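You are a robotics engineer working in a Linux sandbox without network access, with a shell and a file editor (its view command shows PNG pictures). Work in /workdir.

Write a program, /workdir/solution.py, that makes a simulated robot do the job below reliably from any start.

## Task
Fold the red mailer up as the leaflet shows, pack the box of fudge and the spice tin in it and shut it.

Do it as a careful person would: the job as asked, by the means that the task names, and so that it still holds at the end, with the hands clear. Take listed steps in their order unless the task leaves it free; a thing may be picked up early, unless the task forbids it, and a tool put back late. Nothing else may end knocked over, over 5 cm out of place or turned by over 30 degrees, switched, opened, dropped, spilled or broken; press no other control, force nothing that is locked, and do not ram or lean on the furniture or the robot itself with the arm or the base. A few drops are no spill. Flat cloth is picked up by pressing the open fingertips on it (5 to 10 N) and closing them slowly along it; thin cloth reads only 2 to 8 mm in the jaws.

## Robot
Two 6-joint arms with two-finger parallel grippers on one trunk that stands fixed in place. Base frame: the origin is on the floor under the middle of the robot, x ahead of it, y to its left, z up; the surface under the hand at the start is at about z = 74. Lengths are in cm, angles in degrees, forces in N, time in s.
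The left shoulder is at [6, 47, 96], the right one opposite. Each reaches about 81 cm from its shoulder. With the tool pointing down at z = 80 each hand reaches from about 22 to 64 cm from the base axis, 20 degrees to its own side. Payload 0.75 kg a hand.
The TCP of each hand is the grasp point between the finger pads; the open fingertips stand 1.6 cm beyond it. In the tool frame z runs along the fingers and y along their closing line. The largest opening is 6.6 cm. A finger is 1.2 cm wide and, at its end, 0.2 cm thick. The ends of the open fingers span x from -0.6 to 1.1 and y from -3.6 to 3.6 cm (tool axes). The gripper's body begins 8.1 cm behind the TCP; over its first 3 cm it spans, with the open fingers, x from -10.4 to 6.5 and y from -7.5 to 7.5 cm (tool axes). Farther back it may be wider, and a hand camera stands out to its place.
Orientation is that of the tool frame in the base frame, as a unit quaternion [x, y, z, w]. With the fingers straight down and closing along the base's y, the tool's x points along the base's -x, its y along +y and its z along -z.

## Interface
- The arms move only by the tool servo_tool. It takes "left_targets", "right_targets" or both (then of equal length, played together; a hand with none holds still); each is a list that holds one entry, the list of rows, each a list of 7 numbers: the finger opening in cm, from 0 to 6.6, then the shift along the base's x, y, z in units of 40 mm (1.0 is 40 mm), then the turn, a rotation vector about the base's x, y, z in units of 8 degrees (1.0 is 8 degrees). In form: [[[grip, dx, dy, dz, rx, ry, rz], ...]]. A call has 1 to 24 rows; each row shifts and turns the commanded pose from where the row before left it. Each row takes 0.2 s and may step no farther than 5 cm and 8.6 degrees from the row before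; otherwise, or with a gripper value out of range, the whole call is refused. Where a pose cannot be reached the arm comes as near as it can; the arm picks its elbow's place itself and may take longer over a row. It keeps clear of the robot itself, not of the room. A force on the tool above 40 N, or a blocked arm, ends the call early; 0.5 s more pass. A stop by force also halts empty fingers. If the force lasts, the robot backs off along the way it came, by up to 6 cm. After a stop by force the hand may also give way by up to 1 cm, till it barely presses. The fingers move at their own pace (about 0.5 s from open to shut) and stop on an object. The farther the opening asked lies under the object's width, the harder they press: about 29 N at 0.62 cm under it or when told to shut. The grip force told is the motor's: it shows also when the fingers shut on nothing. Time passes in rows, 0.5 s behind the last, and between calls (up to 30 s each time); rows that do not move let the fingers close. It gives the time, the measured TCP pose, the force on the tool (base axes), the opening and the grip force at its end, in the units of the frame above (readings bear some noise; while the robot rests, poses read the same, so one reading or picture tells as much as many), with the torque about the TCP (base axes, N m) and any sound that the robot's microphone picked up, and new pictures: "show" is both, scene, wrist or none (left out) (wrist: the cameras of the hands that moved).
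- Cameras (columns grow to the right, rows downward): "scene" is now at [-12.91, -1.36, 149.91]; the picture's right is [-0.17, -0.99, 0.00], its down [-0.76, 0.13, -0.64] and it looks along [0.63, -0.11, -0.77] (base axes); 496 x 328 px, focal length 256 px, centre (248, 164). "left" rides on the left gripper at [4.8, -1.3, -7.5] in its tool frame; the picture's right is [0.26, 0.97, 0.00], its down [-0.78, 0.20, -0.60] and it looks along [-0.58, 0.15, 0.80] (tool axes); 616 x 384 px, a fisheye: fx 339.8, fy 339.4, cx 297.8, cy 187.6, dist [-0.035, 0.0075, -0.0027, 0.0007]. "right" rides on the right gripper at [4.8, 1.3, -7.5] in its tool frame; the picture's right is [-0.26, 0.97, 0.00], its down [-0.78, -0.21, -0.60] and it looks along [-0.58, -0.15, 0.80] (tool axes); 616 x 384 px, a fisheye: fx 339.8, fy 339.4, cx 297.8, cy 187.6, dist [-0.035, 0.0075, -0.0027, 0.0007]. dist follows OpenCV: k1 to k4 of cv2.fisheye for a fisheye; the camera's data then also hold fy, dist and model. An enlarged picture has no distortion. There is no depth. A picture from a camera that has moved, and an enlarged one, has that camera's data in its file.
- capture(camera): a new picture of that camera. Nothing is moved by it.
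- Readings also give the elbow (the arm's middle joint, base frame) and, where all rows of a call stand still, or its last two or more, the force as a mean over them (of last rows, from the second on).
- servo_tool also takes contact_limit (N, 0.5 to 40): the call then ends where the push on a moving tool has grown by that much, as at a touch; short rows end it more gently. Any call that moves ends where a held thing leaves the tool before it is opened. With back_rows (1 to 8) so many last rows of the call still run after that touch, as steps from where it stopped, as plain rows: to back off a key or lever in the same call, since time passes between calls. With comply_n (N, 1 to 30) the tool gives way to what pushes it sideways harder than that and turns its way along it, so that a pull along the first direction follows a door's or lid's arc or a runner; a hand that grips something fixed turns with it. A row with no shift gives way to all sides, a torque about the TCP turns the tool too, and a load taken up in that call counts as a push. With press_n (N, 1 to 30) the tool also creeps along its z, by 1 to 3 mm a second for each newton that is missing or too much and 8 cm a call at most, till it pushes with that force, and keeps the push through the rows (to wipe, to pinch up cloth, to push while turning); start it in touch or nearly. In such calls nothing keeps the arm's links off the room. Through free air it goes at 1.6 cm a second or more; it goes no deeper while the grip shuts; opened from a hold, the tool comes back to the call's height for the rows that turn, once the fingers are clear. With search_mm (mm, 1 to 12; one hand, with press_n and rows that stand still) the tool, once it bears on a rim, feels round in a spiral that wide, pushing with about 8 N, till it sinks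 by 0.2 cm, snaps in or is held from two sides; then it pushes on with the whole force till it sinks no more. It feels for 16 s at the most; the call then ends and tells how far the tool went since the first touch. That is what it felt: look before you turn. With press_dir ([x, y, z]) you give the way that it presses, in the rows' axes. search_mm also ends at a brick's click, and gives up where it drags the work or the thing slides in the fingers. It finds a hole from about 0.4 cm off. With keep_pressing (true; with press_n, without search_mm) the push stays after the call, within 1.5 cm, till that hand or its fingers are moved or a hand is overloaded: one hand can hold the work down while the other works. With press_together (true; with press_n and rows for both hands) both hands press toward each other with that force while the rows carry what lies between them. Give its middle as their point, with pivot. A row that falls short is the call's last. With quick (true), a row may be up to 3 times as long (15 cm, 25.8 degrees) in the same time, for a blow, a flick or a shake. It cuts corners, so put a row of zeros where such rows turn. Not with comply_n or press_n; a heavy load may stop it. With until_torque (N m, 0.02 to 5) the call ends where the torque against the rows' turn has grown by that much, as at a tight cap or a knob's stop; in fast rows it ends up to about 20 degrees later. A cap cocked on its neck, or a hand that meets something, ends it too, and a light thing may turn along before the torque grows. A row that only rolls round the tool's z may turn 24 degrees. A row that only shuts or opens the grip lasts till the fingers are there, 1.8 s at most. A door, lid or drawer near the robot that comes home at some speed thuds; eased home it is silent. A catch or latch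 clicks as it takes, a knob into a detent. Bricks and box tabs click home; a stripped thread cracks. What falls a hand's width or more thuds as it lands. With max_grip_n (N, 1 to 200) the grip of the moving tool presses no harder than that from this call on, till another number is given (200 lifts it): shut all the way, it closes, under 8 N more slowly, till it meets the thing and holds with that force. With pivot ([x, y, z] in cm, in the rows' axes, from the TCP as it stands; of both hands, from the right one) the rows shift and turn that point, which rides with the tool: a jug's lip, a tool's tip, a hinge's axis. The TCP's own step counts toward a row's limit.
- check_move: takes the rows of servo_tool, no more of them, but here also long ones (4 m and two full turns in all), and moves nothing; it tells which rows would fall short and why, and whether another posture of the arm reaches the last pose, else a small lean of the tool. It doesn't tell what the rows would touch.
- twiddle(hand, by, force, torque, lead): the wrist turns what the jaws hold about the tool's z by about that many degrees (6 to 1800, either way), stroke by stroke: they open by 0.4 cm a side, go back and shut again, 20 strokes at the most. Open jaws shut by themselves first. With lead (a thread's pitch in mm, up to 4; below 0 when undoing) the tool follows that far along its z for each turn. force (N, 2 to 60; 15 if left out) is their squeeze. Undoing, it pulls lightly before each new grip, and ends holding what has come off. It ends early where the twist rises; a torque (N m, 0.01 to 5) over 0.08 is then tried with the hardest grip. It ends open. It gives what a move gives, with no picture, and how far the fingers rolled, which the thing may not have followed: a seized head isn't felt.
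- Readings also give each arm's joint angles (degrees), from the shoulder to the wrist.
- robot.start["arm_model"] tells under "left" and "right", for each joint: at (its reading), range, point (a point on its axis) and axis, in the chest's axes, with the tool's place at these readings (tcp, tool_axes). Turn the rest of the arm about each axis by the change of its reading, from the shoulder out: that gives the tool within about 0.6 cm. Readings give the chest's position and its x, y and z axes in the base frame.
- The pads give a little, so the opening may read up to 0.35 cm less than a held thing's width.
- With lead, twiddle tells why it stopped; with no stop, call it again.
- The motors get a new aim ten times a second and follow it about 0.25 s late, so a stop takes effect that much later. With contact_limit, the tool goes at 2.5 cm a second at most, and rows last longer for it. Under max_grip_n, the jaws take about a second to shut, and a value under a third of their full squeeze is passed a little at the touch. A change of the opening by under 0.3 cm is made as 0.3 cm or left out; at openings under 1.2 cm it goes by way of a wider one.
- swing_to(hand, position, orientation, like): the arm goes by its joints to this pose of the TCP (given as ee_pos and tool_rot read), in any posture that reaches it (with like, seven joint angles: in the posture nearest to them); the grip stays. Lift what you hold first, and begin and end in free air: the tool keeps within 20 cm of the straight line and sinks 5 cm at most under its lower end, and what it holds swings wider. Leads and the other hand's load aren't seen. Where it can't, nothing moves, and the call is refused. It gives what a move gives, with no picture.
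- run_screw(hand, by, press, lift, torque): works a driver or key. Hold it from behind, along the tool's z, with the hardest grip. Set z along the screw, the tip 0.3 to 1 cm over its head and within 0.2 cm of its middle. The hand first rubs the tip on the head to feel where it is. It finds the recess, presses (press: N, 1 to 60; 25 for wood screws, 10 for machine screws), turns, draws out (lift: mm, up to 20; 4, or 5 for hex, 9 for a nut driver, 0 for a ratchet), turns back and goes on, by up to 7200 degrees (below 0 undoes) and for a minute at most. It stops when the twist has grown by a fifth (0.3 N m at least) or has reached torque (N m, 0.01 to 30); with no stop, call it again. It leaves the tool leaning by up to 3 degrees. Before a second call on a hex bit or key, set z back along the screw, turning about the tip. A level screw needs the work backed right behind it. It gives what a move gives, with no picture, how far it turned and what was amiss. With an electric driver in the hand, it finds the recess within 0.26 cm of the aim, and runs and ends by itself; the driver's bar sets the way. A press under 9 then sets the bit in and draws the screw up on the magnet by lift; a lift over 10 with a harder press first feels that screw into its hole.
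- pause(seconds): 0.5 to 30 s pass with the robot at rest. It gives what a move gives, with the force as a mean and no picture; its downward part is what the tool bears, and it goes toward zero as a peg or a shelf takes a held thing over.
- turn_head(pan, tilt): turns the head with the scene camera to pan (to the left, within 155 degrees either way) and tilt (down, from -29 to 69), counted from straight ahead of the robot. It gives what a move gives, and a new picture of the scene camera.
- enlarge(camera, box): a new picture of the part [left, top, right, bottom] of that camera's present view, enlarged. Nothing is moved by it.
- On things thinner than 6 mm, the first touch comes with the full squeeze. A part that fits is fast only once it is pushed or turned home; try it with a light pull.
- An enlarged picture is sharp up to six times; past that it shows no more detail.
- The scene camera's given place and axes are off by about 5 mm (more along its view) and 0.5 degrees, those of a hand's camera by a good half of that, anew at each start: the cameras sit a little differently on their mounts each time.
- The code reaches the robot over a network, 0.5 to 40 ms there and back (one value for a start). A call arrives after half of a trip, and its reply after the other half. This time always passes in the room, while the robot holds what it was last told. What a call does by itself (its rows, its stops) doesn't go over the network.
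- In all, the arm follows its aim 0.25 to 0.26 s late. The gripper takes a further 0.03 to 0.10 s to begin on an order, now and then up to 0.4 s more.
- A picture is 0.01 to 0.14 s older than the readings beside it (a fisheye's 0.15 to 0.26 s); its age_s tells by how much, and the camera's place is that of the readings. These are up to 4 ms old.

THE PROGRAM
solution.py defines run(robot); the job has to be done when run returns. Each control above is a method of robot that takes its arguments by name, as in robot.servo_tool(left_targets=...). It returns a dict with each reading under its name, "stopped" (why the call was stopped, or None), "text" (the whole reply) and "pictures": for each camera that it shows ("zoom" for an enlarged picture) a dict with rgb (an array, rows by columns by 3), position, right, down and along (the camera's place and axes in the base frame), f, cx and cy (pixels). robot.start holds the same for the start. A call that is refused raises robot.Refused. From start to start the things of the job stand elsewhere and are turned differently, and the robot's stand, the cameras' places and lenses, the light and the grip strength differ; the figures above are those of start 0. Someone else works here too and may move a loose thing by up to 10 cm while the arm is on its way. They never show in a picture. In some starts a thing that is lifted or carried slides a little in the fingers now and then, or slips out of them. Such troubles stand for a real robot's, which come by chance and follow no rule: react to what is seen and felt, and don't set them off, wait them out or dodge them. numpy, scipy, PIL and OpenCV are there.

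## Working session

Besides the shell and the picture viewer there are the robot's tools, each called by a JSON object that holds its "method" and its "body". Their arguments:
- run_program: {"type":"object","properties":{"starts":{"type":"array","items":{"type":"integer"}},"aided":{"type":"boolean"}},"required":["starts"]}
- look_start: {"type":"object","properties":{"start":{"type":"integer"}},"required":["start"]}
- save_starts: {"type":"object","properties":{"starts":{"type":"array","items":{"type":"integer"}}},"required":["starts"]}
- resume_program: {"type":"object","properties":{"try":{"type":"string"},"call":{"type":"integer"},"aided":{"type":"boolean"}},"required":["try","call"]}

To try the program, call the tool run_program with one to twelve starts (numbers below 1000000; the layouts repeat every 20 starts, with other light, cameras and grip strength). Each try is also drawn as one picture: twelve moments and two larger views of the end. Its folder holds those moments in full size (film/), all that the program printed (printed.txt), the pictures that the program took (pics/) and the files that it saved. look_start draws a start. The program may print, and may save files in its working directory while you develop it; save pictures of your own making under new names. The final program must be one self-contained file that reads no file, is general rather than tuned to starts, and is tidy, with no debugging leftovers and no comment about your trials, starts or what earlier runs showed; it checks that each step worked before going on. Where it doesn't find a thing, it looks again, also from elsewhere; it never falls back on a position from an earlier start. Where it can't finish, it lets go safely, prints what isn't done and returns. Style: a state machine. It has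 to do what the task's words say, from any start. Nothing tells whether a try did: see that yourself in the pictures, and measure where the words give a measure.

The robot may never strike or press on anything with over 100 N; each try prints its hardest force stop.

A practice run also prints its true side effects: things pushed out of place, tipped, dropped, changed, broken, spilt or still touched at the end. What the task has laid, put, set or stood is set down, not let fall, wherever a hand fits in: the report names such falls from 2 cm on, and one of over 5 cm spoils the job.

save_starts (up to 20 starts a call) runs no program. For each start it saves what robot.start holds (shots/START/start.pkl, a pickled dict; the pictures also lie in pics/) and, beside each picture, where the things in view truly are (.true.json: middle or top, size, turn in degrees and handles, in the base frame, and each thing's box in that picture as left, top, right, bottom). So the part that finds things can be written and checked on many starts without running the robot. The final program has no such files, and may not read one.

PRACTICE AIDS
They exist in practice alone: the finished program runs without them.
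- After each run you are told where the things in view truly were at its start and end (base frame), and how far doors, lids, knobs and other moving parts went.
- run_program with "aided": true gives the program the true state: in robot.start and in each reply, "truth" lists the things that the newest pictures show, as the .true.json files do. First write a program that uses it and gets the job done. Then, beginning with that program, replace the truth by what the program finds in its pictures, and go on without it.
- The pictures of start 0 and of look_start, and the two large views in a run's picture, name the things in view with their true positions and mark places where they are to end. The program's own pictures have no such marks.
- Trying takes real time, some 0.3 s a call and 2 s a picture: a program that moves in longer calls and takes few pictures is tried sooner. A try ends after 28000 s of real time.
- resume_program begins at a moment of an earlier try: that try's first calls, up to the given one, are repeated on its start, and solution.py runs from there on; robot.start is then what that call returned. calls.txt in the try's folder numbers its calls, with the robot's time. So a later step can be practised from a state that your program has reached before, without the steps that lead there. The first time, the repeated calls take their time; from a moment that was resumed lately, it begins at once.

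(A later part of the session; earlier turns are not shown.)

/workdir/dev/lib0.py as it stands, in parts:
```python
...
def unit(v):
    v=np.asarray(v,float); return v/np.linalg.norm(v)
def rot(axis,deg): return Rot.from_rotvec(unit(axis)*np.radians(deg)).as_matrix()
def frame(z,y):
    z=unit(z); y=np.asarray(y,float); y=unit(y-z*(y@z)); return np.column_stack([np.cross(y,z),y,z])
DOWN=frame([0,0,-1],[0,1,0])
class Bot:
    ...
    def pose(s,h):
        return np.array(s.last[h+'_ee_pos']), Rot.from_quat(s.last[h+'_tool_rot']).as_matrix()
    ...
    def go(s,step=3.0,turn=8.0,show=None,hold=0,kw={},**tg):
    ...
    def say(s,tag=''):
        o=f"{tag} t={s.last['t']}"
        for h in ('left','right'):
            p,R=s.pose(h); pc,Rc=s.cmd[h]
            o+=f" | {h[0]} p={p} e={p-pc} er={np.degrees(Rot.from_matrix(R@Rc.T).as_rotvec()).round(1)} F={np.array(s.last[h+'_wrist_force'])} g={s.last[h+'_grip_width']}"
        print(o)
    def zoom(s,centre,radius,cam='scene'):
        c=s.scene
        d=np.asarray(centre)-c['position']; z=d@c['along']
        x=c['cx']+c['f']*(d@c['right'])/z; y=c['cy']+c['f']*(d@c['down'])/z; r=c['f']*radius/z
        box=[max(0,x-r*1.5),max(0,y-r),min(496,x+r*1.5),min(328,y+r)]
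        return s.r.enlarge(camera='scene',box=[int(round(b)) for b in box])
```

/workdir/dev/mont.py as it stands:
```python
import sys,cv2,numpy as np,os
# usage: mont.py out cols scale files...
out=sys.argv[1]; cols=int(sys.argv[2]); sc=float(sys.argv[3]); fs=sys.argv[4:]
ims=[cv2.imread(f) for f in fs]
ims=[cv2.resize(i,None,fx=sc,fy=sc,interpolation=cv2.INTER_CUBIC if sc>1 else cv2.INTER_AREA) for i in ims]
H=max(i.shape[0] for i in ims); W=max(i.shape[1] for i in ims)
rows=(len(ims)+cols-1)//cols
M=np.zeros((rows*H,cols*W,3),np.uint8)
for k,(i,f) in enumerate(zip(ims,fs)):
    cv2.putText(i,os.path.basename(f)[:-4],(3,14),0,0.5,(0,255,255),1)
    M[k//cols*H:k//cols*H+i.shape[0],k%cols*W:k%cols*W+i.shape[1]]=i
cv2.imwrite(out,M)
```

View /workdir/pics/rect.png

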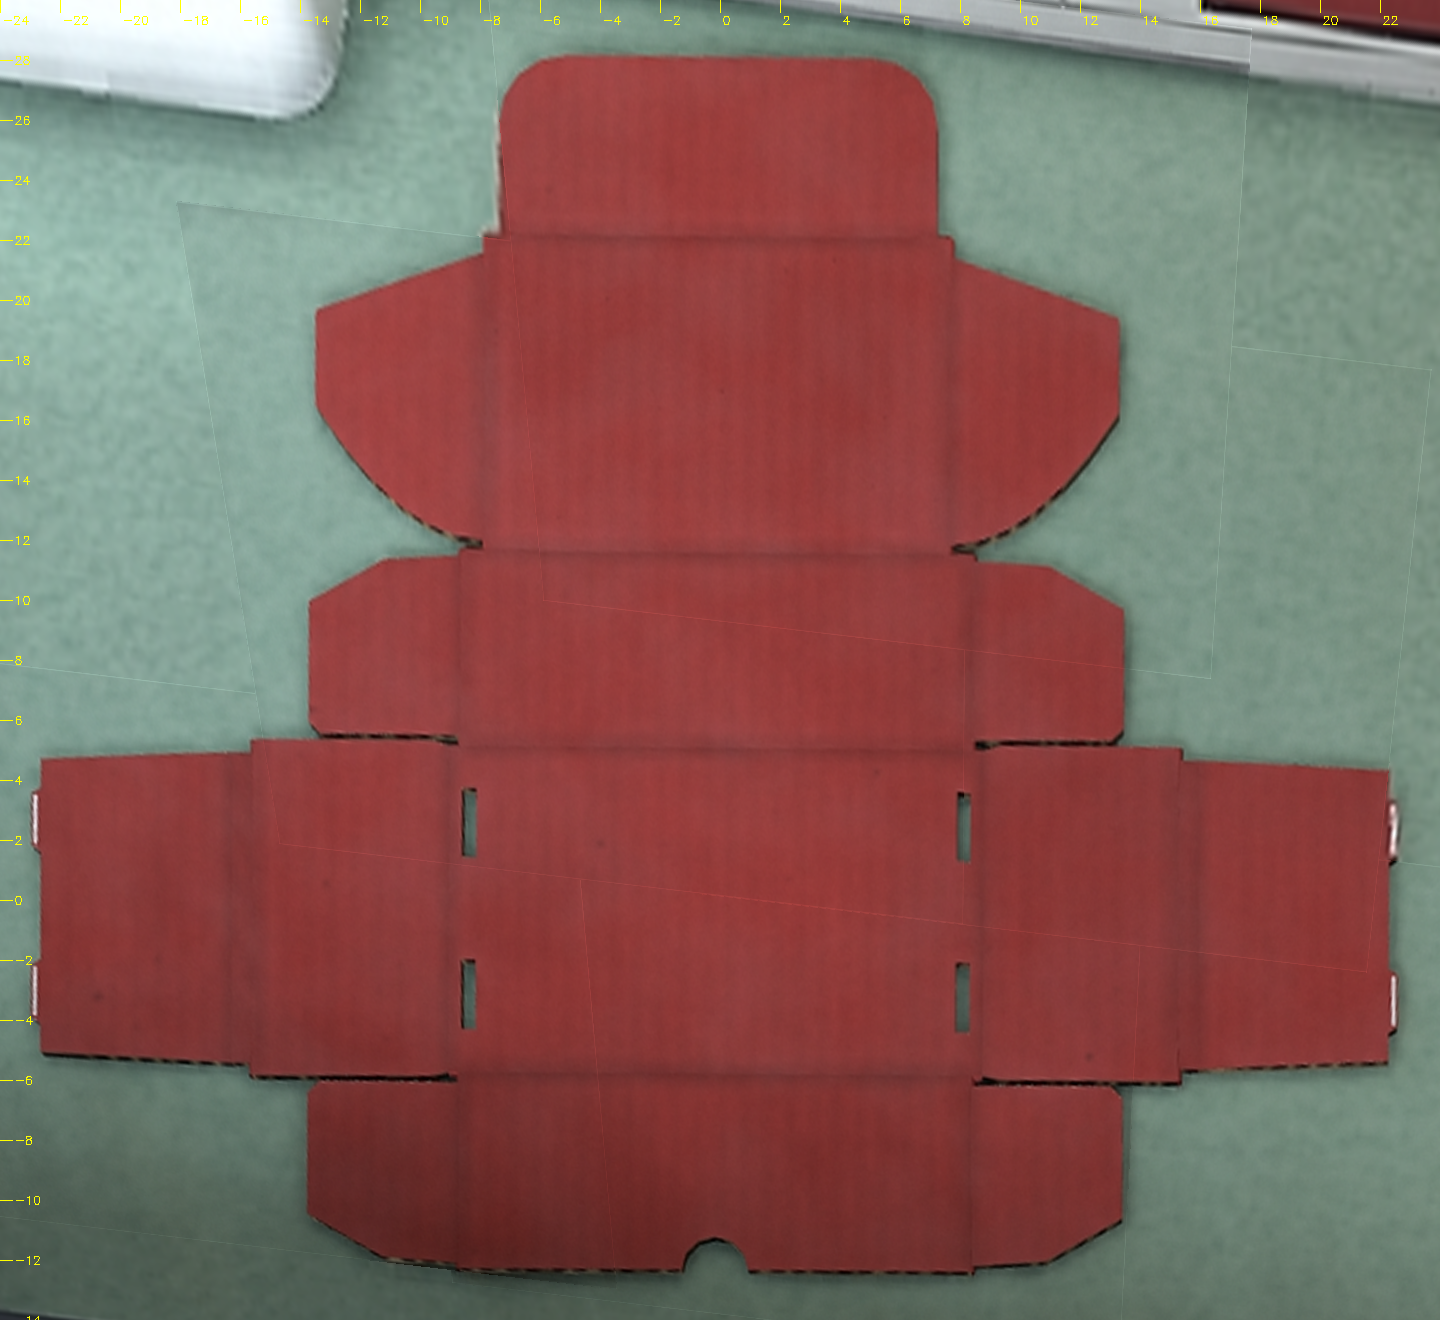

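View /workdir/pics/m.png

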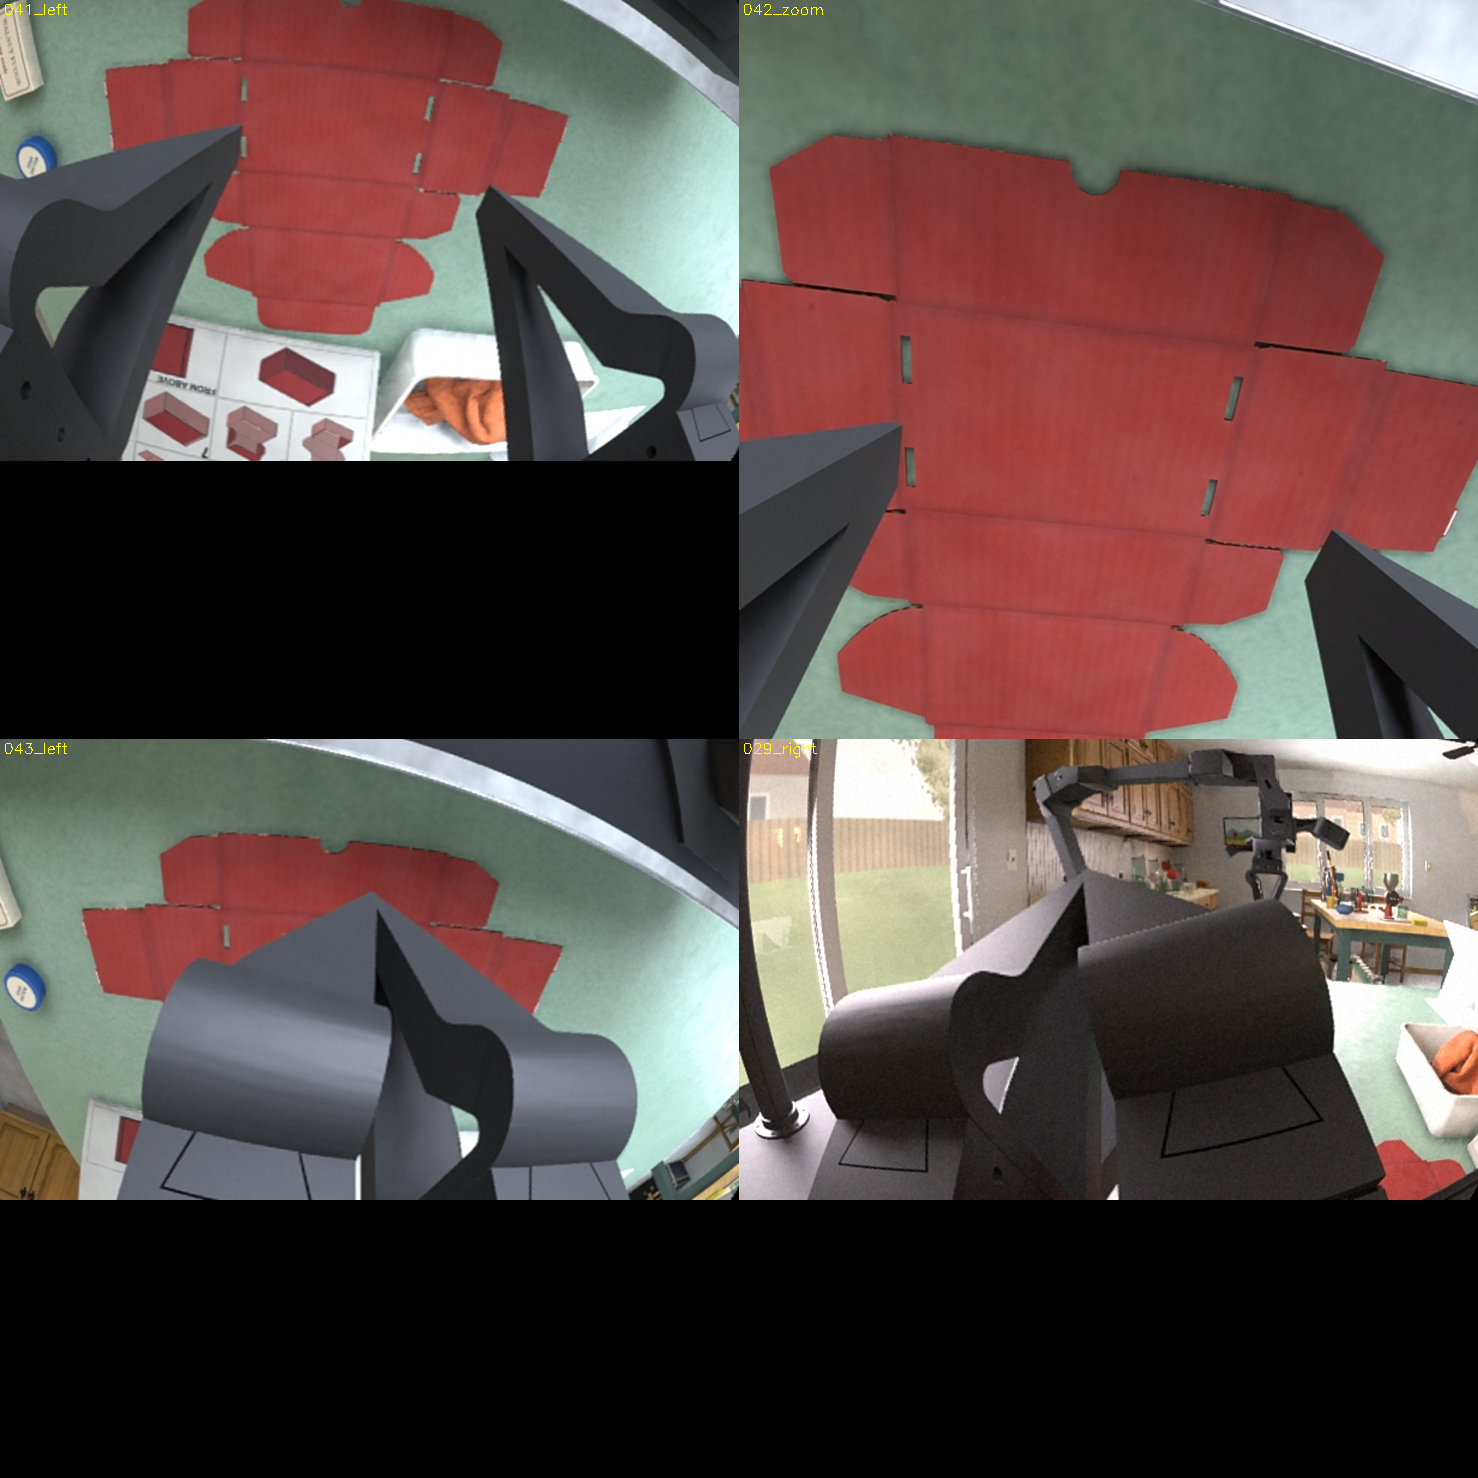

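```bash
cd /workdir/dev; cat > e2.py <<'EOF'
def run(robot):
    b=Bot(robot); b.scene=robot.start['pictures']['scene']
    b.go(right=([38,-22,108],DOWN),left=([30,50,105],DOWN)); b.say('go')
    c=b.scene
    P=np.array([36,-18,104.]); al=unit(P-c['position']); z=unit(np.array([0,1,0])-al*al[1]); 
    R0=frame(z,np.cross(al,z)*-1)
    print(R0)
    log=[]
    best=None
    for k in range(4):
        R=R0@rot([0,0,1],90*k)
        print(k,np.degrees(Rot.from_matrix(R@DOWN.T).magnitude()))
    for k in (0,1,2,3):
        R=R0@rot([0,0,1],90*k)
        try:
            b.last=robot.swing_to(hand='right',position=list(P),orientation=list(Rot.from_matrix(R).as_quat()))
        except robot.Refused as e:
            print('refused',e); continue
        b.cmd['right']=(P,R); b.say(str(k)); print(b.last['right_joint angles'])
        for g in (6.6,0):
            b.go(right=(None,None,g),hold=3)
            r=b.zoom(P-z*7,12); log.append((b.pose('right'),g,r['pictures']['zoom']))
            r=b.zoom(P-z*2,5); log.append((b.pose('right'),g,r['pictures']['zoom']))
    pickle.dump(log,open('grip.pkl','wb'))
EOF
cat lib0.py e2.py > ../solution.py
```

```text
(no output)
```

{"method": "run_program", "body": {"starts": [13], "aided": true}}

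```text
start 13: the program ran to its end; ended at 29 s after 29 calls; force stops 0; side effects: none; picture: runs/004_start13/film.png
truly, at the start (base frame, cm): red mailer middle [33.2, 8.8, 74.1], turned -50.0 degrees; box of fudge middle [48.3, -19.3, 74.9], turned 10.0 degrees; red mailer inside top [33.5, 9.1, 74.3], turned -50.0 degrees; spice tin middle [59.1, -10.1, 74.9], turned -24.0 degrees; red mailer left back ear middle [32.8, 22.6, 74.1], turned to 0.0 degrees (shut 90.0, open 0.0); red mailer back wall middle [39.9, 14.4, 74.1], turned to -0.0 degrees (shut 90.0, open 0.0); red mailer left lid wing middle [40.0, 27.5, 74.1], turned to 0.0 degrees (shut 90.0, open 0.0); red mailer lid middle [46.4, 19.8, 74.1], turned to -0.0 degrees (shut 90.0, open 0.0); red mailer left outer wall middle [25.5, 18.2, 74.1], turned to -0.0 degrees (shut 90.0, open 0.0); red mailer right front ear middle [33.5, -5.0, 74.1], turned to -0.0 degrees (shut 90.0, open 0.0); red mailer left wall top middle [23.2, 20.9, 74.1], turned to 0.0 degrees (shut 90.0, open 0.0); red mailer tuck flap middle [52.6, 24.9, 74.1], turned to -0.0 degrees (shut 90.0, open 0.0); red mailer left inner wall middle [20.9, 23.6, 74.1], turned to 0.0 degrees (shut 90.0, open 0.0); red mailer right back ear middle [46.7, 5.9, 74.1], turned to 0.0 degrees (shut 90.0, open 0.0); red mailer right wall top middle [43.2, -3.2, 74.1], turned to 0.0 degrees (shut 90.0, open 0.0); red mailer right inner wall middle [45.4, -6.0, 74.1], turned to 0.0 degrees (shut 90.0, open 0.0)
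truly, at the end (base frame, cm): red mailer middle [33.2, 8.8, 74.1], turned -50.0 degrees; box of fudge middle [48.3, -19.3, 74.9], turned 10.0 degrees; red mailer inside top [33.5, 9.1, 74.3], turned -50.0 degrees; spice tin middle [59.1, -10.1, 74.9], turned -24.0 degrees; red mailer right front ear middle [33.5, -5.0, 74.1], turned to -0.0 degrees (shut 90.0, open 0.0); red mailer right inner wall middle [45.4, -6.0, 74.1], turned to 0.0 degrees (shut 90.0, open 0.0); red mailer right wall top middle [43.2, -3.2, 74.1], turned to 0.0 degrees (shut 90.0, open 0.0); red mailer right outer wall middle [40.9, -0.5, 74.1], turned to -0.0 degrees (shut 90.0, open 0.0); red mailer front wall middle [26.5, 3.4, 74.1], turned to 0.0 degrees (shut 90.0, open 0.0); red mailer right back ear middle [46.7, 5.9, 74.1], turned to 0.0 degrees (shut 90.0, open 0.0); red mailer left lid wing middle [40.0, 27.5, 74.1], turned to 0.0 degrees (shut 90.0, open 0.0); red mailer left back ear middle [32.8, 22.6, 74.1], turned to 0.0 degrees (shut 90.0, open 0.0); red mailer left inner wall middle [20.9, 23.6, 74.1], turned to 0.0 degrees (shut 90.0, open 0.0); red mailer back wall middle [39.9, 14.4, 74.1], turned to -0.0 degrees (shut 90.0, open 0.0); red mailer left wall top middle [23.2, 20.9, 74.1], turned to 0.0 degrees (shut 90.0, open 0.0); red mailer left front ear middle [19.7, 11.8, 74.1], turned to -0.0 degrees (shut 90.0, open 0.0)
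truly, parts that move: red mailer left back ear turns from 90 (shut) to 0 (open) degrees: 0 at the start, 0 to 0 on the way, 0 at the end; red mailer back wall turns from 90 (shut) to 0 (open) degrees: -0 at the start, -0 to -0 on the way, -0 at the end; red mailer left lid wing turns from 90 (shut) to 0 (open) degrees: 0 at the start, 0 to 0 on the way, 0 at the end; red mailer lid turns from 90 (shut) to 0 (open) degrees: -0 at the start, -0 to -0 on the way, -0 at the end; red mailer left outer wall turns from 90 (shut) to 0 (open) degrees: -0 at the start, -0 to -0 on the way, -0 at the end; red mailer right front ear turns from 90 (shut) to 0 (open) degrees: -0 at the start, -0 to -0 on the way, -0 at the end; red mailer left wall top turns from 90 (shut) to 0 (open) degrees: 0 at the start, 0 to 0 on the way, 0 at the end; red mailer tuck flap turns from 90 (shut) to 0 (open) degrees: -0 at the start, -0 to -0 on the way, -0 at the end
go t=2.8 | l p=[ 30.41  49.91 105.22] e=[ 0.41 -0.09  0.22] er=[-0.5  0.5  0. ] F=[3.6 0.6 0.4] g=6.6 | r p=[ 38.08 -21.67 106.89] e=[ 0.08  0.33 -1.11] er=[-0.9  1.5  0.2] F=[-0.8 -0.5 -2.8] g=6.6
[[ 0.72 -0.67  0.19]
 [-0.25 -0.    0.97]
 [-0.65 -0.74 -0.17]]
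0 140.89500019872858
1 87.52991843079177
2 93.26881051625966
3 151.17657377300594
0 t=6.7 | l p=[ 30.29  49.99 105.21] e=[ 0.29 -0.01  0.21] er=[-0.6  0.5  0.1] F=[2.7 0.4 0.7] g=6.6 | r p=[ 35.96 -17.96 103.81] e=[-0.04  0.04 -0.19] er=[-0.4  0.1  0.1] F=[-1.1  0.7  1.2] g=6.6
[20.3, -2.3, 0.0, 131.3, -77.7, -59.7, 1.6]
1 t=11.8 | l p=[ 30.24  50.   105.21] e=[0.24 0.   0.21] er=[-0.6  0.6  0.2] F=[ 1.8  0.2 -0.6] g=6.6 | r p=[ 36.   -17.94 103.71] e=[ 0.    0.06 -0.29] er=[-0.4  0.4 -0. ] F=[-0.2  0.4  0.5] g=0.0
[20.3, -2.1, 0.0, 131.5, -77.4, -59.8, 91.3]
2 t=19.7 | l p=[ 30.17  49.99 105.24] e=[ 0.17 -0.01  0.24] er=[-0.6  0.6  0.2] F=[ 1.9 -0.1 -0.9] g=6.6 | r p=[ 35.98 -17.92 103.84] e=[-0.02  0.08 -0.16] er=[-0.9 -0.1  0.1] F=[0.4 0.8 1.9] g=0.0
[20.4, -2.5, 0.0, 131.3, 102.0, 59.3, 1.7]
3 t=25.2 | l p=[ 30.15  50.   105.27] e=[0.15 0.   0.27] er=[-0.6  0.5  0.2] F=[1.5 1.  0.2] g=6.6 | r p=[ 35.89 -18.   103.6 ] e=[-0.11  0.   -0.4 ] er=[-0.6  0.3  0.4] F=[-0.1  0.1  0.5] g=0.0
[20.2, -2.1, 0.0, 131.5, 102.1, 60.0, 91.3]
```

```bash
cd /workdir; ls runs/004_start13; cat > dev/gr.py <<'EOF'
import pickle,numpy as np,cv2,glob
log=pickle.load(open(glob.glob('runs/004_start13/**/grip.pkl',recursive=True)[0],'rb'))
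S=22
zs=np.arange(-21,4,1/S); ws=np.arange(-12,12,1/S)
ww,zz=np.meshgrid(ws,zs)
outs=[]
for k,j in [(0,0),(0,2),(1,2),(2,0),(2,2),(3,2)]:
    (p,R),g,c=log[k*4+j]
    ax=1 if k%2==0 else 0
    P=p+ww[...,None]*R[:,ax]+zz[...,None]*R[:,2]-c['position']
    z=P@c['along']; x=c['cx']+c['f']*(P@c['right'])/z-.5; y=c['cy']+c['f']*(P@c['down'])/z-.5
    o=cv2.remap(c['rgb'][...,::-1],x.astype('f4'),y.astype('f4'),cv2.INTER_CUBIC)
    o=(255*(o/255.)**0.6).astype('u1')
    for w in range(-12,12,2):
        cv2.line(o,(int((w+12)*S),0),(int((w+12)*S),o.shape[0]),(0,200,200),1); cv2.putText(o,str(w),(int((w+12)*S)+2,12),0,0.4,(0,0,255))
    for w in range(-20,4,2):
        cv2.line(o,(0,int((w+21)*S)),(o.shape[1],int((w+21)*S)),(0,200,200),1); cv2.putText(o,str(w),(2,int((w+21)*S)),0,0.4,(0,0,255))
    cv2.putText(o,'xy'[ax],(30,40),0,1,(0,0,255))
    outs.append(o)
cv2.imwrite('pics/m.png',np.vstack([np.hstack(outs[:3]),np.hstack(outs[3:])]))
EOF
python3 dev/gr.py
```

```text
calls.txt
film
film.png
grip.pkl
pics
printed.txt
solution.py
```

View /workdir/pics/m.png

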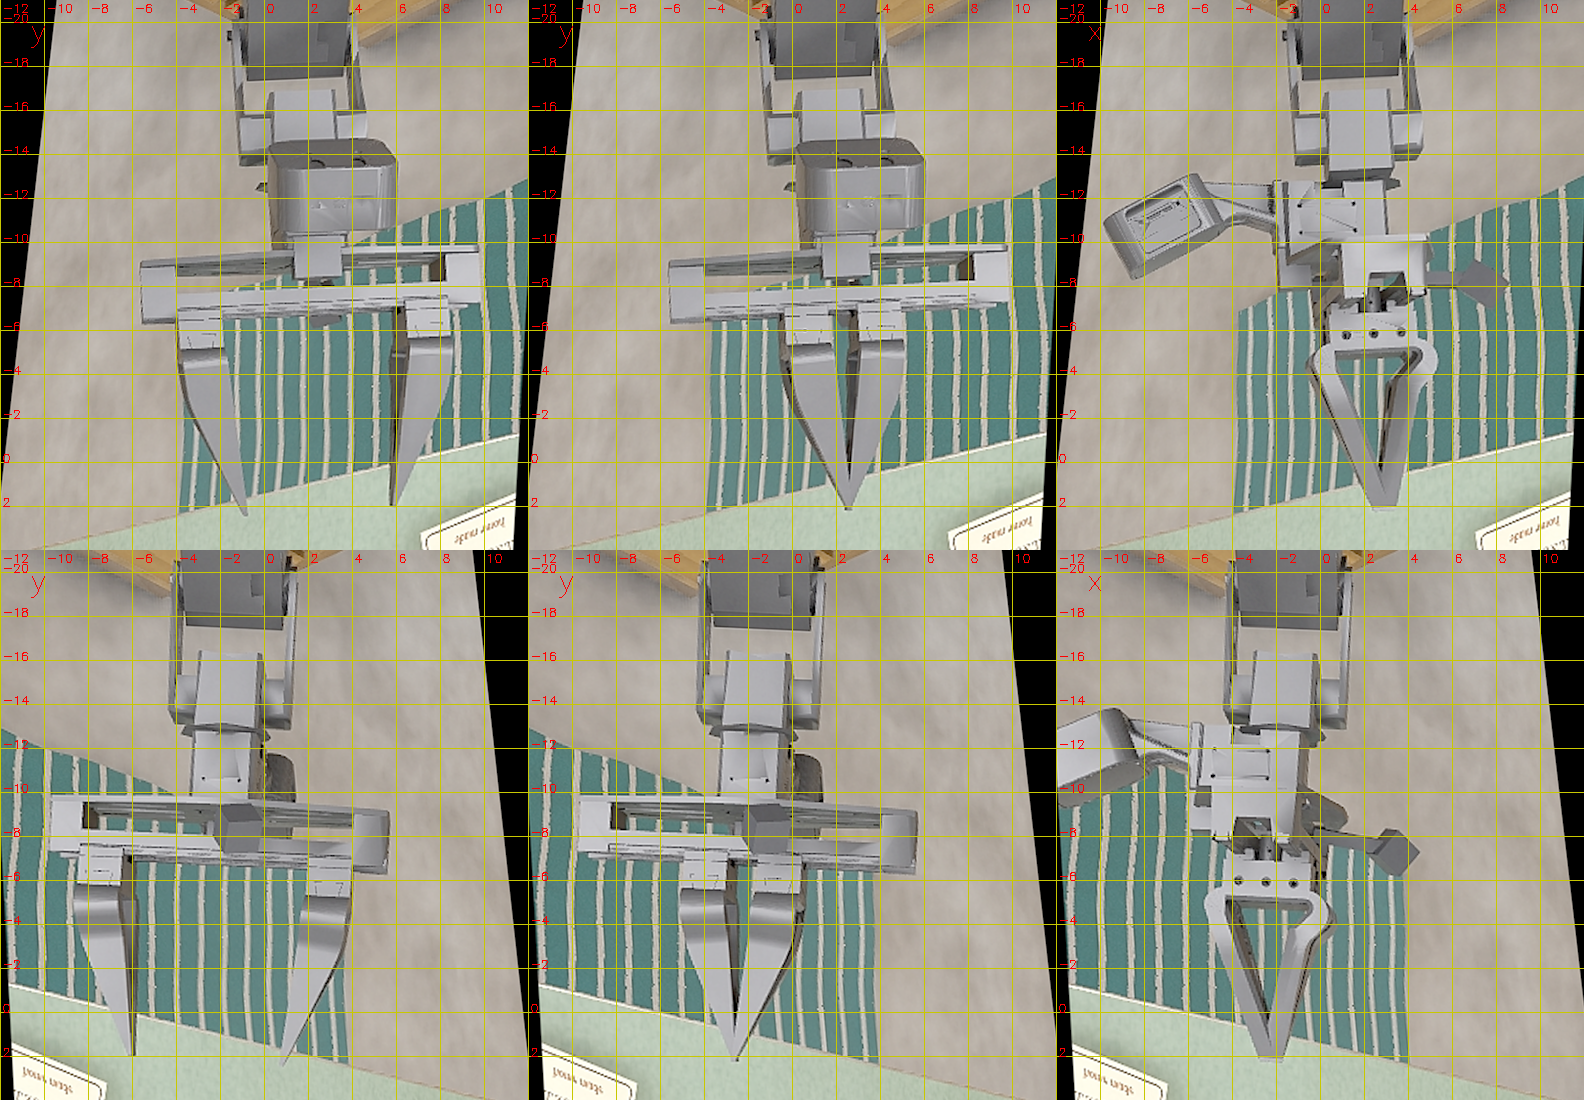

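```bash
cd /workdir/dev; cat >> lib0.py <<'EOF'
def truth(r):
    return {t['name'].replace('red mailer ',''):t for t in r.get('truth',[])}
def mframe(T):
    m=T['red mailer']; return np.array([*m['centre'][:2],74.0]), rot([0,0,1],m['yaw'])
def report(r,tag=''):
    T=truth(r); o=tag
    if 'red mailer' in T: m=T['red mailer']; o+=f" M={m['centre']} {m['yaw']} tilt {m['tilt']}"
    for n in sorted(T):
        if 'now' in T[n] and abs(T[n]['now'])>0.5: o+=f" | {n} {T[n]['now']}"
    print(o)
TIP=np.array([0.25,0,1.6])
EOF
cat > e3.py <<'EOF'
def run(robot):
    b=Bot(robot); b.scene=robot.start['pictures']['scene']
    c,M=mframe(truth(robot.start))
    W=lambda u,v,z: c+M@np.array([u,v,z])
    U,V,Z=M.T
    RL=frame(-Z,-U)
    RR=frame(-Z,-U)
    tip=np.array([0.25,-3.4,1.6])
    b.go(left=(W(-5,0,10),RL,0),right=(W(24,0,8)-RR@tip,RR,6.6)); b.say('above')
    b.go(left=(W(-5,0,3),),right=(W(24,0,1.5)-RR@tip,),step=1.5); b.say('near')
    for i in range(12):
        b.go(left=(b.cmd['left'][0]-0.25*Z,),right=(b.cmd['right'][0]-0.25*Z,)); b.say('down')
    report(b.zoom(W(10,0,0),14))
    b.go(right=(b.cmd['right'][0]+0.8*Z,),show='wrist'); b.say('up')
    for i in range(10):
        b.go(right=(b.cmd['right'][0]-0.3*U,)); b.say('in')
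    report(b.zoom(W(10,0,0),14))
    for i in range(8):
        b.go(right=(b.cmd['right'][0]+0.4*Z-0.1*U,),show='wrist' if i%2 else None); b.say('lift')
        if i%2: report(b.zoom(W(10,0,0),14))
EOF
cat lib0.py e3.py > ../solution.py
```

```text
(no output)
```

{"method": "run_program", "body": {"starts": [18], "aided": true}}

```text
start 18: the program ran to its end; ended at 27 s after 39 calls; force stops 1, the hardest at 42 N; side effects: gift mailer is still touched; picture: runs/005_start18/film.png
truly, at the start (base frame, cm): red mailer middle [34.2, 13.7, 74.1], turned -103.0 degrees; box of fudge middle [38.4, -12.9, 74.9], turned -23.0 degrees; red mailer inside top [34.6, 13.6, 74.3], turned -103.0 degrees; spice tin middle [53.7, -12.4, 74.9], turned 63.0 degrees; red mailer right inner wall middle [29.8, -5.0, 74.1], turned to 0.0 degrees (shut 90.0, open 0.0); red mailer right wall top middle [30.6, -1.6, 74.1], turned to 0.0 degrees (shut 90.0, open 0.0); red mailer right outer wall middle [31.5, 1.9, 74.1], turned to -0.0 degrees (shut 90.0, open 0.0); red mailer right back ear middle [40.0, 1.1, 74.1], turned to 0.0 degrees (shut 90.0, open 0.0); red mailer right lid wing middle [48.6, -0.1, 74.1], turned to 0.0 degrees (shut 90.0, open 0.0); red mailer right front ear middle [23.5, 5.0, 74.1], turned to -0.0 degrees (shut 90.0, open 0.0); red mailer front wall middle [25.9, 15.6, 74.1], turned to -0.0 degrees (shut 90.0, open 0.0); red mailer back wall middle [42.7, 11.7, 74.1], turned to -0.0 degrees (shut 90.0, open 0.0); red mailer left outer wall middle [37.0, 25.4, 74.1], turned to -0.0 degrees (shut 90.0, open 0.0); red mailer left front ear middle [28.5, 26.2, 74.1], turned to -0.0 degrees (shut 90.0, open 0.0); red mailer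 lid middle [50.9, 9.7, 74.1], turned to -0.0 degrees (shut 90.0, open 0.0); red mailer left back ear middle [45.0, 22.3, 74.1], turned to 0.0 degrees (shut 90.0, open 0.0)
truly, at the end (base frame, cm): red mailer middle [34.3, 13.7, 74.2], turned -103.0 degrees; box of fudge middle [38.4, -12.9, 74.9], turned -23.0 degrees; red mailer inside top [34.7, 13.7, 74.3], turned -103.0 degrees; spice tin middle [53.7, -12.4, 74.9], turned 63.0 degrees; red mailer right inner wall middle [29.9, -4.9, 74.1], turned to 0.1 degrees (shut 90.0, open 0.0); red mailer right wall top middle [30.7, -1.5, 74.2], turned to -0.1 degrees (shut 90.0, open 0.0); red mailer right outer wall middle [31.5, 2.0, 74.2], turned to 0.0 degrees (shut 90.0, open 0.0); red mailer left outer wall middle [37.1, 25.5, 74.2], turned to 0.0 degrees (shut 90.0, open 0.0); red mailer front wall middle [25.9, 15.7, 74.2], turned to 0.0 degrees (shut 90.0, open 0.0); red mailer back wall middle [42.7, 11.7, 74.2], turned to -0.0 degrees (shut 90.0, open 0.0); red mailer left front ear middle [28.5, 26.3, 74.2], turned to 0.0 degrees (shut 90.0, open 0.0); red mailer left back ear middle [45.1, 22.4, 74.2], turned to 0.0 degrees (shut 90.0, open 0.0); red mailer left wall top middle [37.9, 29.0, 74.2], turned to -0.0 degrees (shut 90.0, open 0.0); red mailer right back ear middle [40.1, 1.2, 74.2], turned to 0.0 degrees (shut 90.0, open 0.0); red mailer right front ear middle [23.5, 5.1, 74.2], turned to 0.0 degrees (shut 90.0, open 0.0); red mailer left inner wall middle [38.7, 32.4, 74.2], turned to -0.0 degrees (shut 90.0, open 0.0)
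truly, parts that move: red mailer right inner wall turns from 90 (shut) to 0 (open) degrees: 0 at the start, 0 to 0.3 on the way, 0.1 at the end; red mailer right wall top turns from 90 (shut) to 0 (open) degrees: 0 at the start, -0.3 to 0 on the way, -0.1 at the end; red mailer right outer wall turns from 90 (shut) to 0 (open) degrees: -0 at the start, -0 to -0 on the way, 0 at the end; red mailer right back ear turns from 90 (shut) to 0 (open) degrees: 0 at the start, 0 to 0 on the way, 0 at the end; red mailer right lid wing turns from 90 (shut) to 0 (open) degrees: 0 at the start, 0 to 0 on the way, 0 at the end; red mailer right front ear turns from 90 (shut) to 0 (open) degrees: -0 at the start, -0 to -0 on the way, 0 at the end; red mailer front wall turns from 90 (shut) to 0 (open) degrees: -0 at the start, -0 to -0 on the way, 0 at the end; red mailer back wall turns from 90 (shut) to 0 (open) degrees: -0 at the start, -0 to -0 on the way, -0 at the end
e=[-0.04  0.17  1.85] er=[-1.  -0.4  0. ] F=[0.5 0.1 0.5] g=0.0 | r p=[30.32 -4.79 76.29] e=[ 0.08 -0.13  0.27] er=[ 0.4 -0.4 -0.1] F=[-1.7 -3.7  0.4] g=6.6
in t=19.3 | l p=[35.28 18.74 75.85] e=[-0.04  0.17  1.85] er=[-1.  -0.4  0. ] F=[-0.7  1.3 -0.2] g=0.0 | r p=[30.38 -4.51 76.36] e=[ 0.07 -0.15  0.34] er=[ 0.4 -0.4 -0.1] F=[-1.6 -3.9  1.3] g=6.6
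in t=20.1 | l p=[35.28 18.75 75.85] e=[-0.04  0.18  1.85] er=[-1.  -0.4  0. ] F=[-1.  -0.6  0.4] g=0.0 | r p=[30.49 -4.33 76.3 ] e=[ 0.11 -0.26  0.28] er=[ 0.3 -0.4 -0.1] F=[-2.3 -4.1  1.3] g=6.6
in t=20.8 | l p=[35.28 18.75 75.85] e=[-0.04  0.18  1.85] er=[-1.  -0.4  0. ] F=[-0.8 -0.1  0.5] g=0.0 | r p=[30.59 -4.04 76.33] e=[ 0.14 -0.26  0.31] er=[ 0.3 -0.4 -0.1] F=[-1.5 -4.   0.6] g=6.6
 M=[34.3, 13.7, 74.2] -103.0 tilt 0
lift t=21.5 | l p=[35.29 18.75 75.85] e=[-0.03  0.18  1.85] er=[-1.  -0.4  0. ] F=[0.1 0.2 0.2] g=0.0 | r p=[30.58 -3.88 76.56] e=[ 0.11 -0.2   0.14] er=[ 0.3 -0.3 -0.1] F=[-1.7 -2.9  0.7] g=6.6
lift t=22.3 | l p=[35.29 18.76 75.85] e=[-0.03  0.19  1.85] er=[-1.  -0.4  0. ] F=[-0.5  0.5 -0.3] g=0.0 | r p=[30.53 -3.96 76.62] e=[ 0.04 -0.38 -0.2 ] er=[-0.1 -0.1 -0.1] F=[-1.9 -2.5 -0.8] g=6.6
 M=[34.3, 13.7, 74.2] -103.0 tilt 0
lift t=23.0 | l p=[35.29 18.76 75.85] e=[-0.03  0.19  1.85] er=[-1.  -0.4  0. ] F=[-0.4  0.7  0. ] g=0.0 | r p=[30.48 -3.92 76.78] e=[-0.03 -0.43 -0.44] er=[-0.2  0.  -0.1] F=[-1.1 -2.9 -0.3] g=6.6
lift t=23.8 | l p=[35.29 18.76 75.85] e=[-0.03  0.19  1.85] er=[-1.  -0.4  0. ] F=[ 0.1 -0.2 -0.1] g=0.0 | r p=[30.55 -3.71 77.08] e=[ 0.01 -0.32 -0.54] er=[-0.3  0.  -0.1] F=[-2.  -2.6 -0.1] g=6.6
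 M=[34.3, 13.7, 74.2] -103.0 tilt 0
lift t=24.5 | l p=[35.29 18.76 75.85] e=[-0.03  0.19  1.85] er=[-1.  -0.5  0. ] F=[-0.2  0.4 -0.1] g=0.0 | r p=[30.48 -3.8  77.2 ] e=[-0.08 -0.51 -0.82] er=[-0.8  0.3 -0.1] F=[-2.1 -2.4 -0.7] g=6.6
lift t=25.2 | l p=[35.29 18.77 75.85] e=[-0.03  0.2   1.85] er=[-1.  -0.5  0. ] F=[0.7 0.3 0.4] g=0.0 | r p=[30.47 -3.76 77.37] e=[-0.11 -0.57 -1.05] er=[-0.9  0.3 -0. ] F=[-1.1 -2.4 -1.5] g=6.6
 M=[34.3, 13.7, 74.2] -103.0 tilt 0
lift t=26.0 | l p=[35.29 18.77 75.85] e=[-0.03  0.2   1.85] er=[-1.  -0.5  0. ] F=[0.  0.3 0.5] g=0.0 | r p=[30.51 -3.63 77.67] e=[-0.09 -0.53 -1.15] er=[-1.1  0.5 -0.1] F=[-0.4 -2.7 -0.4] g=6.6
lift t=26.7 | l p=[35.29 18.77 75.85] e=[-0.03  0.2   1.85] er=[-0.8 -0.4  0.1] F=[ 0.1 -0.1  0.2] g=0.0 | r p=[30.53 -3.54 77.92] e=[-0.1  -0.54 -1.3 ] er=[-1.3  0.5 -0.1] F=[-0.3 -2.2 -2.8] g=6.6
 M=[34.3, 13.7, 74.2] -103.0 tilt 0
```

```bash
cd /workdir; head -26 runs/005_start18/printed.txt | cut -c1-220; python3 dev/mont.py pics/m.png 3 0.85 $(ls runs/005_start18/pics/0[1-9]*.png | head -9)
```

```text
above t=2.2 | l p=[35.14 18.82 84.55] e=[-0.18  0.25  0.55] er=[-0.6 -0.3  0.1] F=[ 0.3 -0.3  1.2] g=0.0 | r p=[30.06 -6.56 84.32] e=[ 0.25 -0.13  0.72] er=[ 0.4 -0.6  0. ] F=[0.3 1.8 1.1] g=6.6
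near t=3.8 | l p=[35.27 18.71 77.65] e=[-0.05  0.14  0.65] er=[-0.6 -0.3  0.3] F=[ 0.6 -0.2  1.7] g=0.0 | r p=[29.87 -6.45 77.95] e=[ 0.06 -0.02  0.85] er=[ 0.5 -0.7  0.1] F=[1.1 1.5 1.2] g=6.6
down t=4.5 | l p=[35.26 18.72 77.44] e=[-0.06  0.15  0.69] er=[-0.5 -0.2  0.1] F=[ 0.5 -0.7  1.4] g=0.0 | r p=[29.84 -6.43 77.71] e=[ 0.03 -0.    0.86] er=[ 0.5 -0.7  0.1] F=[0.5 1.5 1.4] g=6.6
down t=5.2 | l p=[35.28 18.7  77.21] e=[-0.04  0.13  0.71] er=[-0.6 -0.3  0.1] F=[ 0.4 -0.2  1.4] g=0.0 | r p=[29.83 -6.47 77.42] e=[ 0.02 -0.04  0.82] er=[ 0.4 -0.7  0.1] F=[0.5 1.2 0.3] g=6.6
down t=6.0 | l p=[35.27 18.73 76.99] e=[-0.05  0.16  0.74] er=[-0.6 -0.4  0.1] F=[ 0.9 -1.4  0.5] g=0.0 | r p=[29.81 -6.47 77.15] e=[ 0.   -0.04  0.8 ] er=[ 0.5 -0.6  0.1] F=[0.1 0.7 2.1] g=6.6
down t=6.7 | l p=[35.27 18.74 76.79] e=[-0.05  0.17  0.79] er=[-0.6 -0.4  0.1] F=[ 1.1 -0.5  0.3] g=0.0 | r p=[29.82 -6.47 76.93] e=[ 0.01 -0.04  0.83] er=[ 0.4 -0.7  0.1] F=[-0.1  1.2  1. ] g=6.6
down t=7.4 | l p=[35.25 18.76 76.51] e=[-0.07  0.19  0.76] er=[-0.6 -0.3  0.1] F=[ 0.1 -0.7  1.1] g=0.0 | r p=[29.82 -6.48 76.69] e=[ 0.01 -0.05  0.84] er=[ 0.5 -0.6  0.1] F=[0.  0.9 0.7] g=6.6
down t=8.1 | l p=[35.21 18.78 76.27] e=[-0.11  0.21  0.77] er=[-0.6 -0.3  0.1] F=[ 0.7 -1.   0.8] g=0.0 | r p=[29.82 -6.48 76.44] e=[ 0.01 -0.05  0.84] er=[ 0.4 -0.7  0.1] F=[1.1 1.2 2.2] g=6.6
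down t=8.9 | l p=[35.23 18.79 76.05] e=[-0.09  0.22  0.8 ] er=[-0.6 -0.3  0.1] F=[ 1.4 -1.3  1.5] g=0.0 | r p=[29.77 -6.55 76.06] e=[-0.04 -0.12  0.71] er=[ 0.4 -0.6  0. ] F=[-0.2  0.4  1.2] g=6.6
down t=9.6 | l p=[35.17 18.82 75.81] e=[-0.15  0.25  0.81] er=[-0.6 -0.4  0.1] F=[ 1.3 -0.7  8. ] g=0.0 | r p=[29.8  -6.5  76.02] e=[-0.01 -0.07  0.92] er=[ 0.6 -0.8  0.1] F=[ 0.1 -1.8  5.3] g=6.58
down t=10.3 | l p=[35.19 18.83 75.8 ] e=[-0.13  0.26  1.05] er=[-0.6 -0.4  0.1] F=[-2.5  2.   9.9] g=0.0 | r p=[29.82 -6.45 76.02] e=[ 0.01 -0.02  1.17] er=[ 0.6 -0.8  0.1] F=[-1.9 -3.6 10.7] g=6.5
down t=11.1 | l p=[35.2  18.83 75.8 ] e=[-0.12  0.26  1.3 ] er=[-0.6 -0.4  0.1] F=[-4.2  5.2 18.9] g=0.0 | r p=[29.83 -6.43 76.01] e=[ 0.02 -0.    1.41] er=[ 0.7 -0.8  0.1] F=[-0.8 -5.5 13.2] g=6.45
down t=11.8 | l p=[35.22 18.84 75.79] e=[-0.1   0.27  1.54] er=[-0.7 -0.5  0. ] F=[-5.6  7.8 24.8] g=0.0 | r p=[29.84 -6.41 76.  ] e=[0.03 0.02 1.65] er=[ 0.7 -0.9  0.3] F=[-3.1 -7.3 17.1] g=6.42
down t=12.5 | l p=[35.22 18.84 75.8 ] e=[-0.1   0.27  1.8 ] er=[-0.7 -0.5  0. ] F=[-7.5 11.1 28.1] g=0.0 | r p=[29.87 -6.36 75.98] e=[0.06 0.07 1.88] er=[ 0.9 -0.9  0.3] F=[ -5.5 -10.   21.3] g=6.35
 M=[34.3, 13.7, 74.1] -103.0 tilt 0
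up t=13.3 | l p=[35.22 18.84 75.8 ] e=[-0.1   0.27  1.8 ] er=[-0.7 -0.5  0. ] F=[-10.3  11.6  33.8] g=0.0 | r p=[29.87 -6.41 75.99] e=[0.06 0.02 1.09] er=[ 0.7 -0.9  0.4] F=[-1.8 -7.  15.3] g=6.45
STOPPED stopped in row 1 (left hand): the force on the tool passed its limit at 42 N (the readings are from after the stop); the commanded pose is now the measured one
in t=14.3 | l p=[35.25 18.68 75.81] e=[-0.07  0.11  1.81] er=[-1.1 -0.5  0. ] F=[-0.8 -0.3  0.4] g=0.0 | r p=[29.84 -6.41 76.02] e=[0. 0. 0.] er=[0. 0. 0.] F=[-0.8 -1.5  3.2] g=6.58
in t=15.0 | l p=[35.24 18.72 75.81] e=[-0.08  0.15  1.81] er=[-1.  -0.4  0. ] F=[ 0.3 -0.1 -0.4] g=0.0 | r p=[29.85 -6.4  76.03] e=[-0.06 -0.28  0.01] er=[-0.  -0.1 -0. ] F=[-1.7 -3.   0.5] g=6.6
in t=15.7 | l p=[35.25 18.73 75.81] e=[-0.07  0.16  1.81] er=[-1.  -0.4  0. ] F=[-0.1 -1.   0.6] g=0.0 | r p=[30.   -6.05 76.33] e=[ 0.03 -0.22  0.31] er=[ 0.4 -0.3 -0.1] F=[-2.4 -4.1  0.9] g=6.6
in t=16.4 | l p=[35.25 18.73 75.81] e=[-0.07  0.16  1.81] er=[-1.  -0.4  0. ] F=[-0.7 -0.2 -0.5] g=0.0 | r p=[30.09 -5.63 76.34] e=[ 0.05 -0.1   0.32] er=[ 0.4 -0.4 -0.1] F=[-1.7 -3.1 -0.5] g=6.6
in t=17.2 | l p=[35.25 18.73 75.81] e=[-0.07  0.16  1.81] er=[-1.  -0.4  0. ] F=[ 0.  -0.1 -0.2] g=0.0 | r p=[30.09 -5.41 76.4 ] e=[-0.02 -0.17  0.38] er=[ 0.4 -0.4 -0.1] F=[-2.5 -3.8  0.4] g=6.6
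in t=17.9 | l p=[35.28 18.74 75.85] e=[-0.04  0.17  1.85] er=[-1.  -0.4  0. ] F=[0.2 0.4 1.3] g=0.0 | r p=[30.23 -5.12 76.33] e=[ 0.05 -0.17  0.31] er=[ 0.3 -0.4 -0.1] F=[-1.7 -4.1  0.9] g=6.6
in t=18.6 | l p=[35.28 18.74 75.85] e=[-0.04  0.17  1.85] er=[-1.  -0.4  0. ] F=[0.5 0.1 0.5] g=0.0 | r p=[30.32 -4.79 76.29] e=[ 0.08 -0.13  0.27] er=[ 0.4 -0.4 -0.1] F=[-1.7 -3.7  0.4] g=6.6
in t=19.3 | l p=[35.28 18.74 75.85] e=[-0.04  0.17  1.85] er=[-1.  -0.4  0. ] F=[-0.7  1.3 -0.2] g=0.0 | r p=[30.38 -4.51 76.36] e=[ 0.07 -0.15  0.34] er=[ 0.4 -0.4 -0.1] F=[-1.6 -3.9  1.3] g=6.6
in t=20.1 | l p=[35.28 18.75 75.85] e=[-0.04  0.18  1.85] er=[-1.  -0.4  0. ] F=[-1.  -0.6  0.4] g=0.0 | r p=[30.49 -4.33 76.3 ] e=[ 0.11 -0.26  0.28] er=[ 0.3 -0.4 -0.1] F=[-2.3 -4.1  1.3] g=6.6
```

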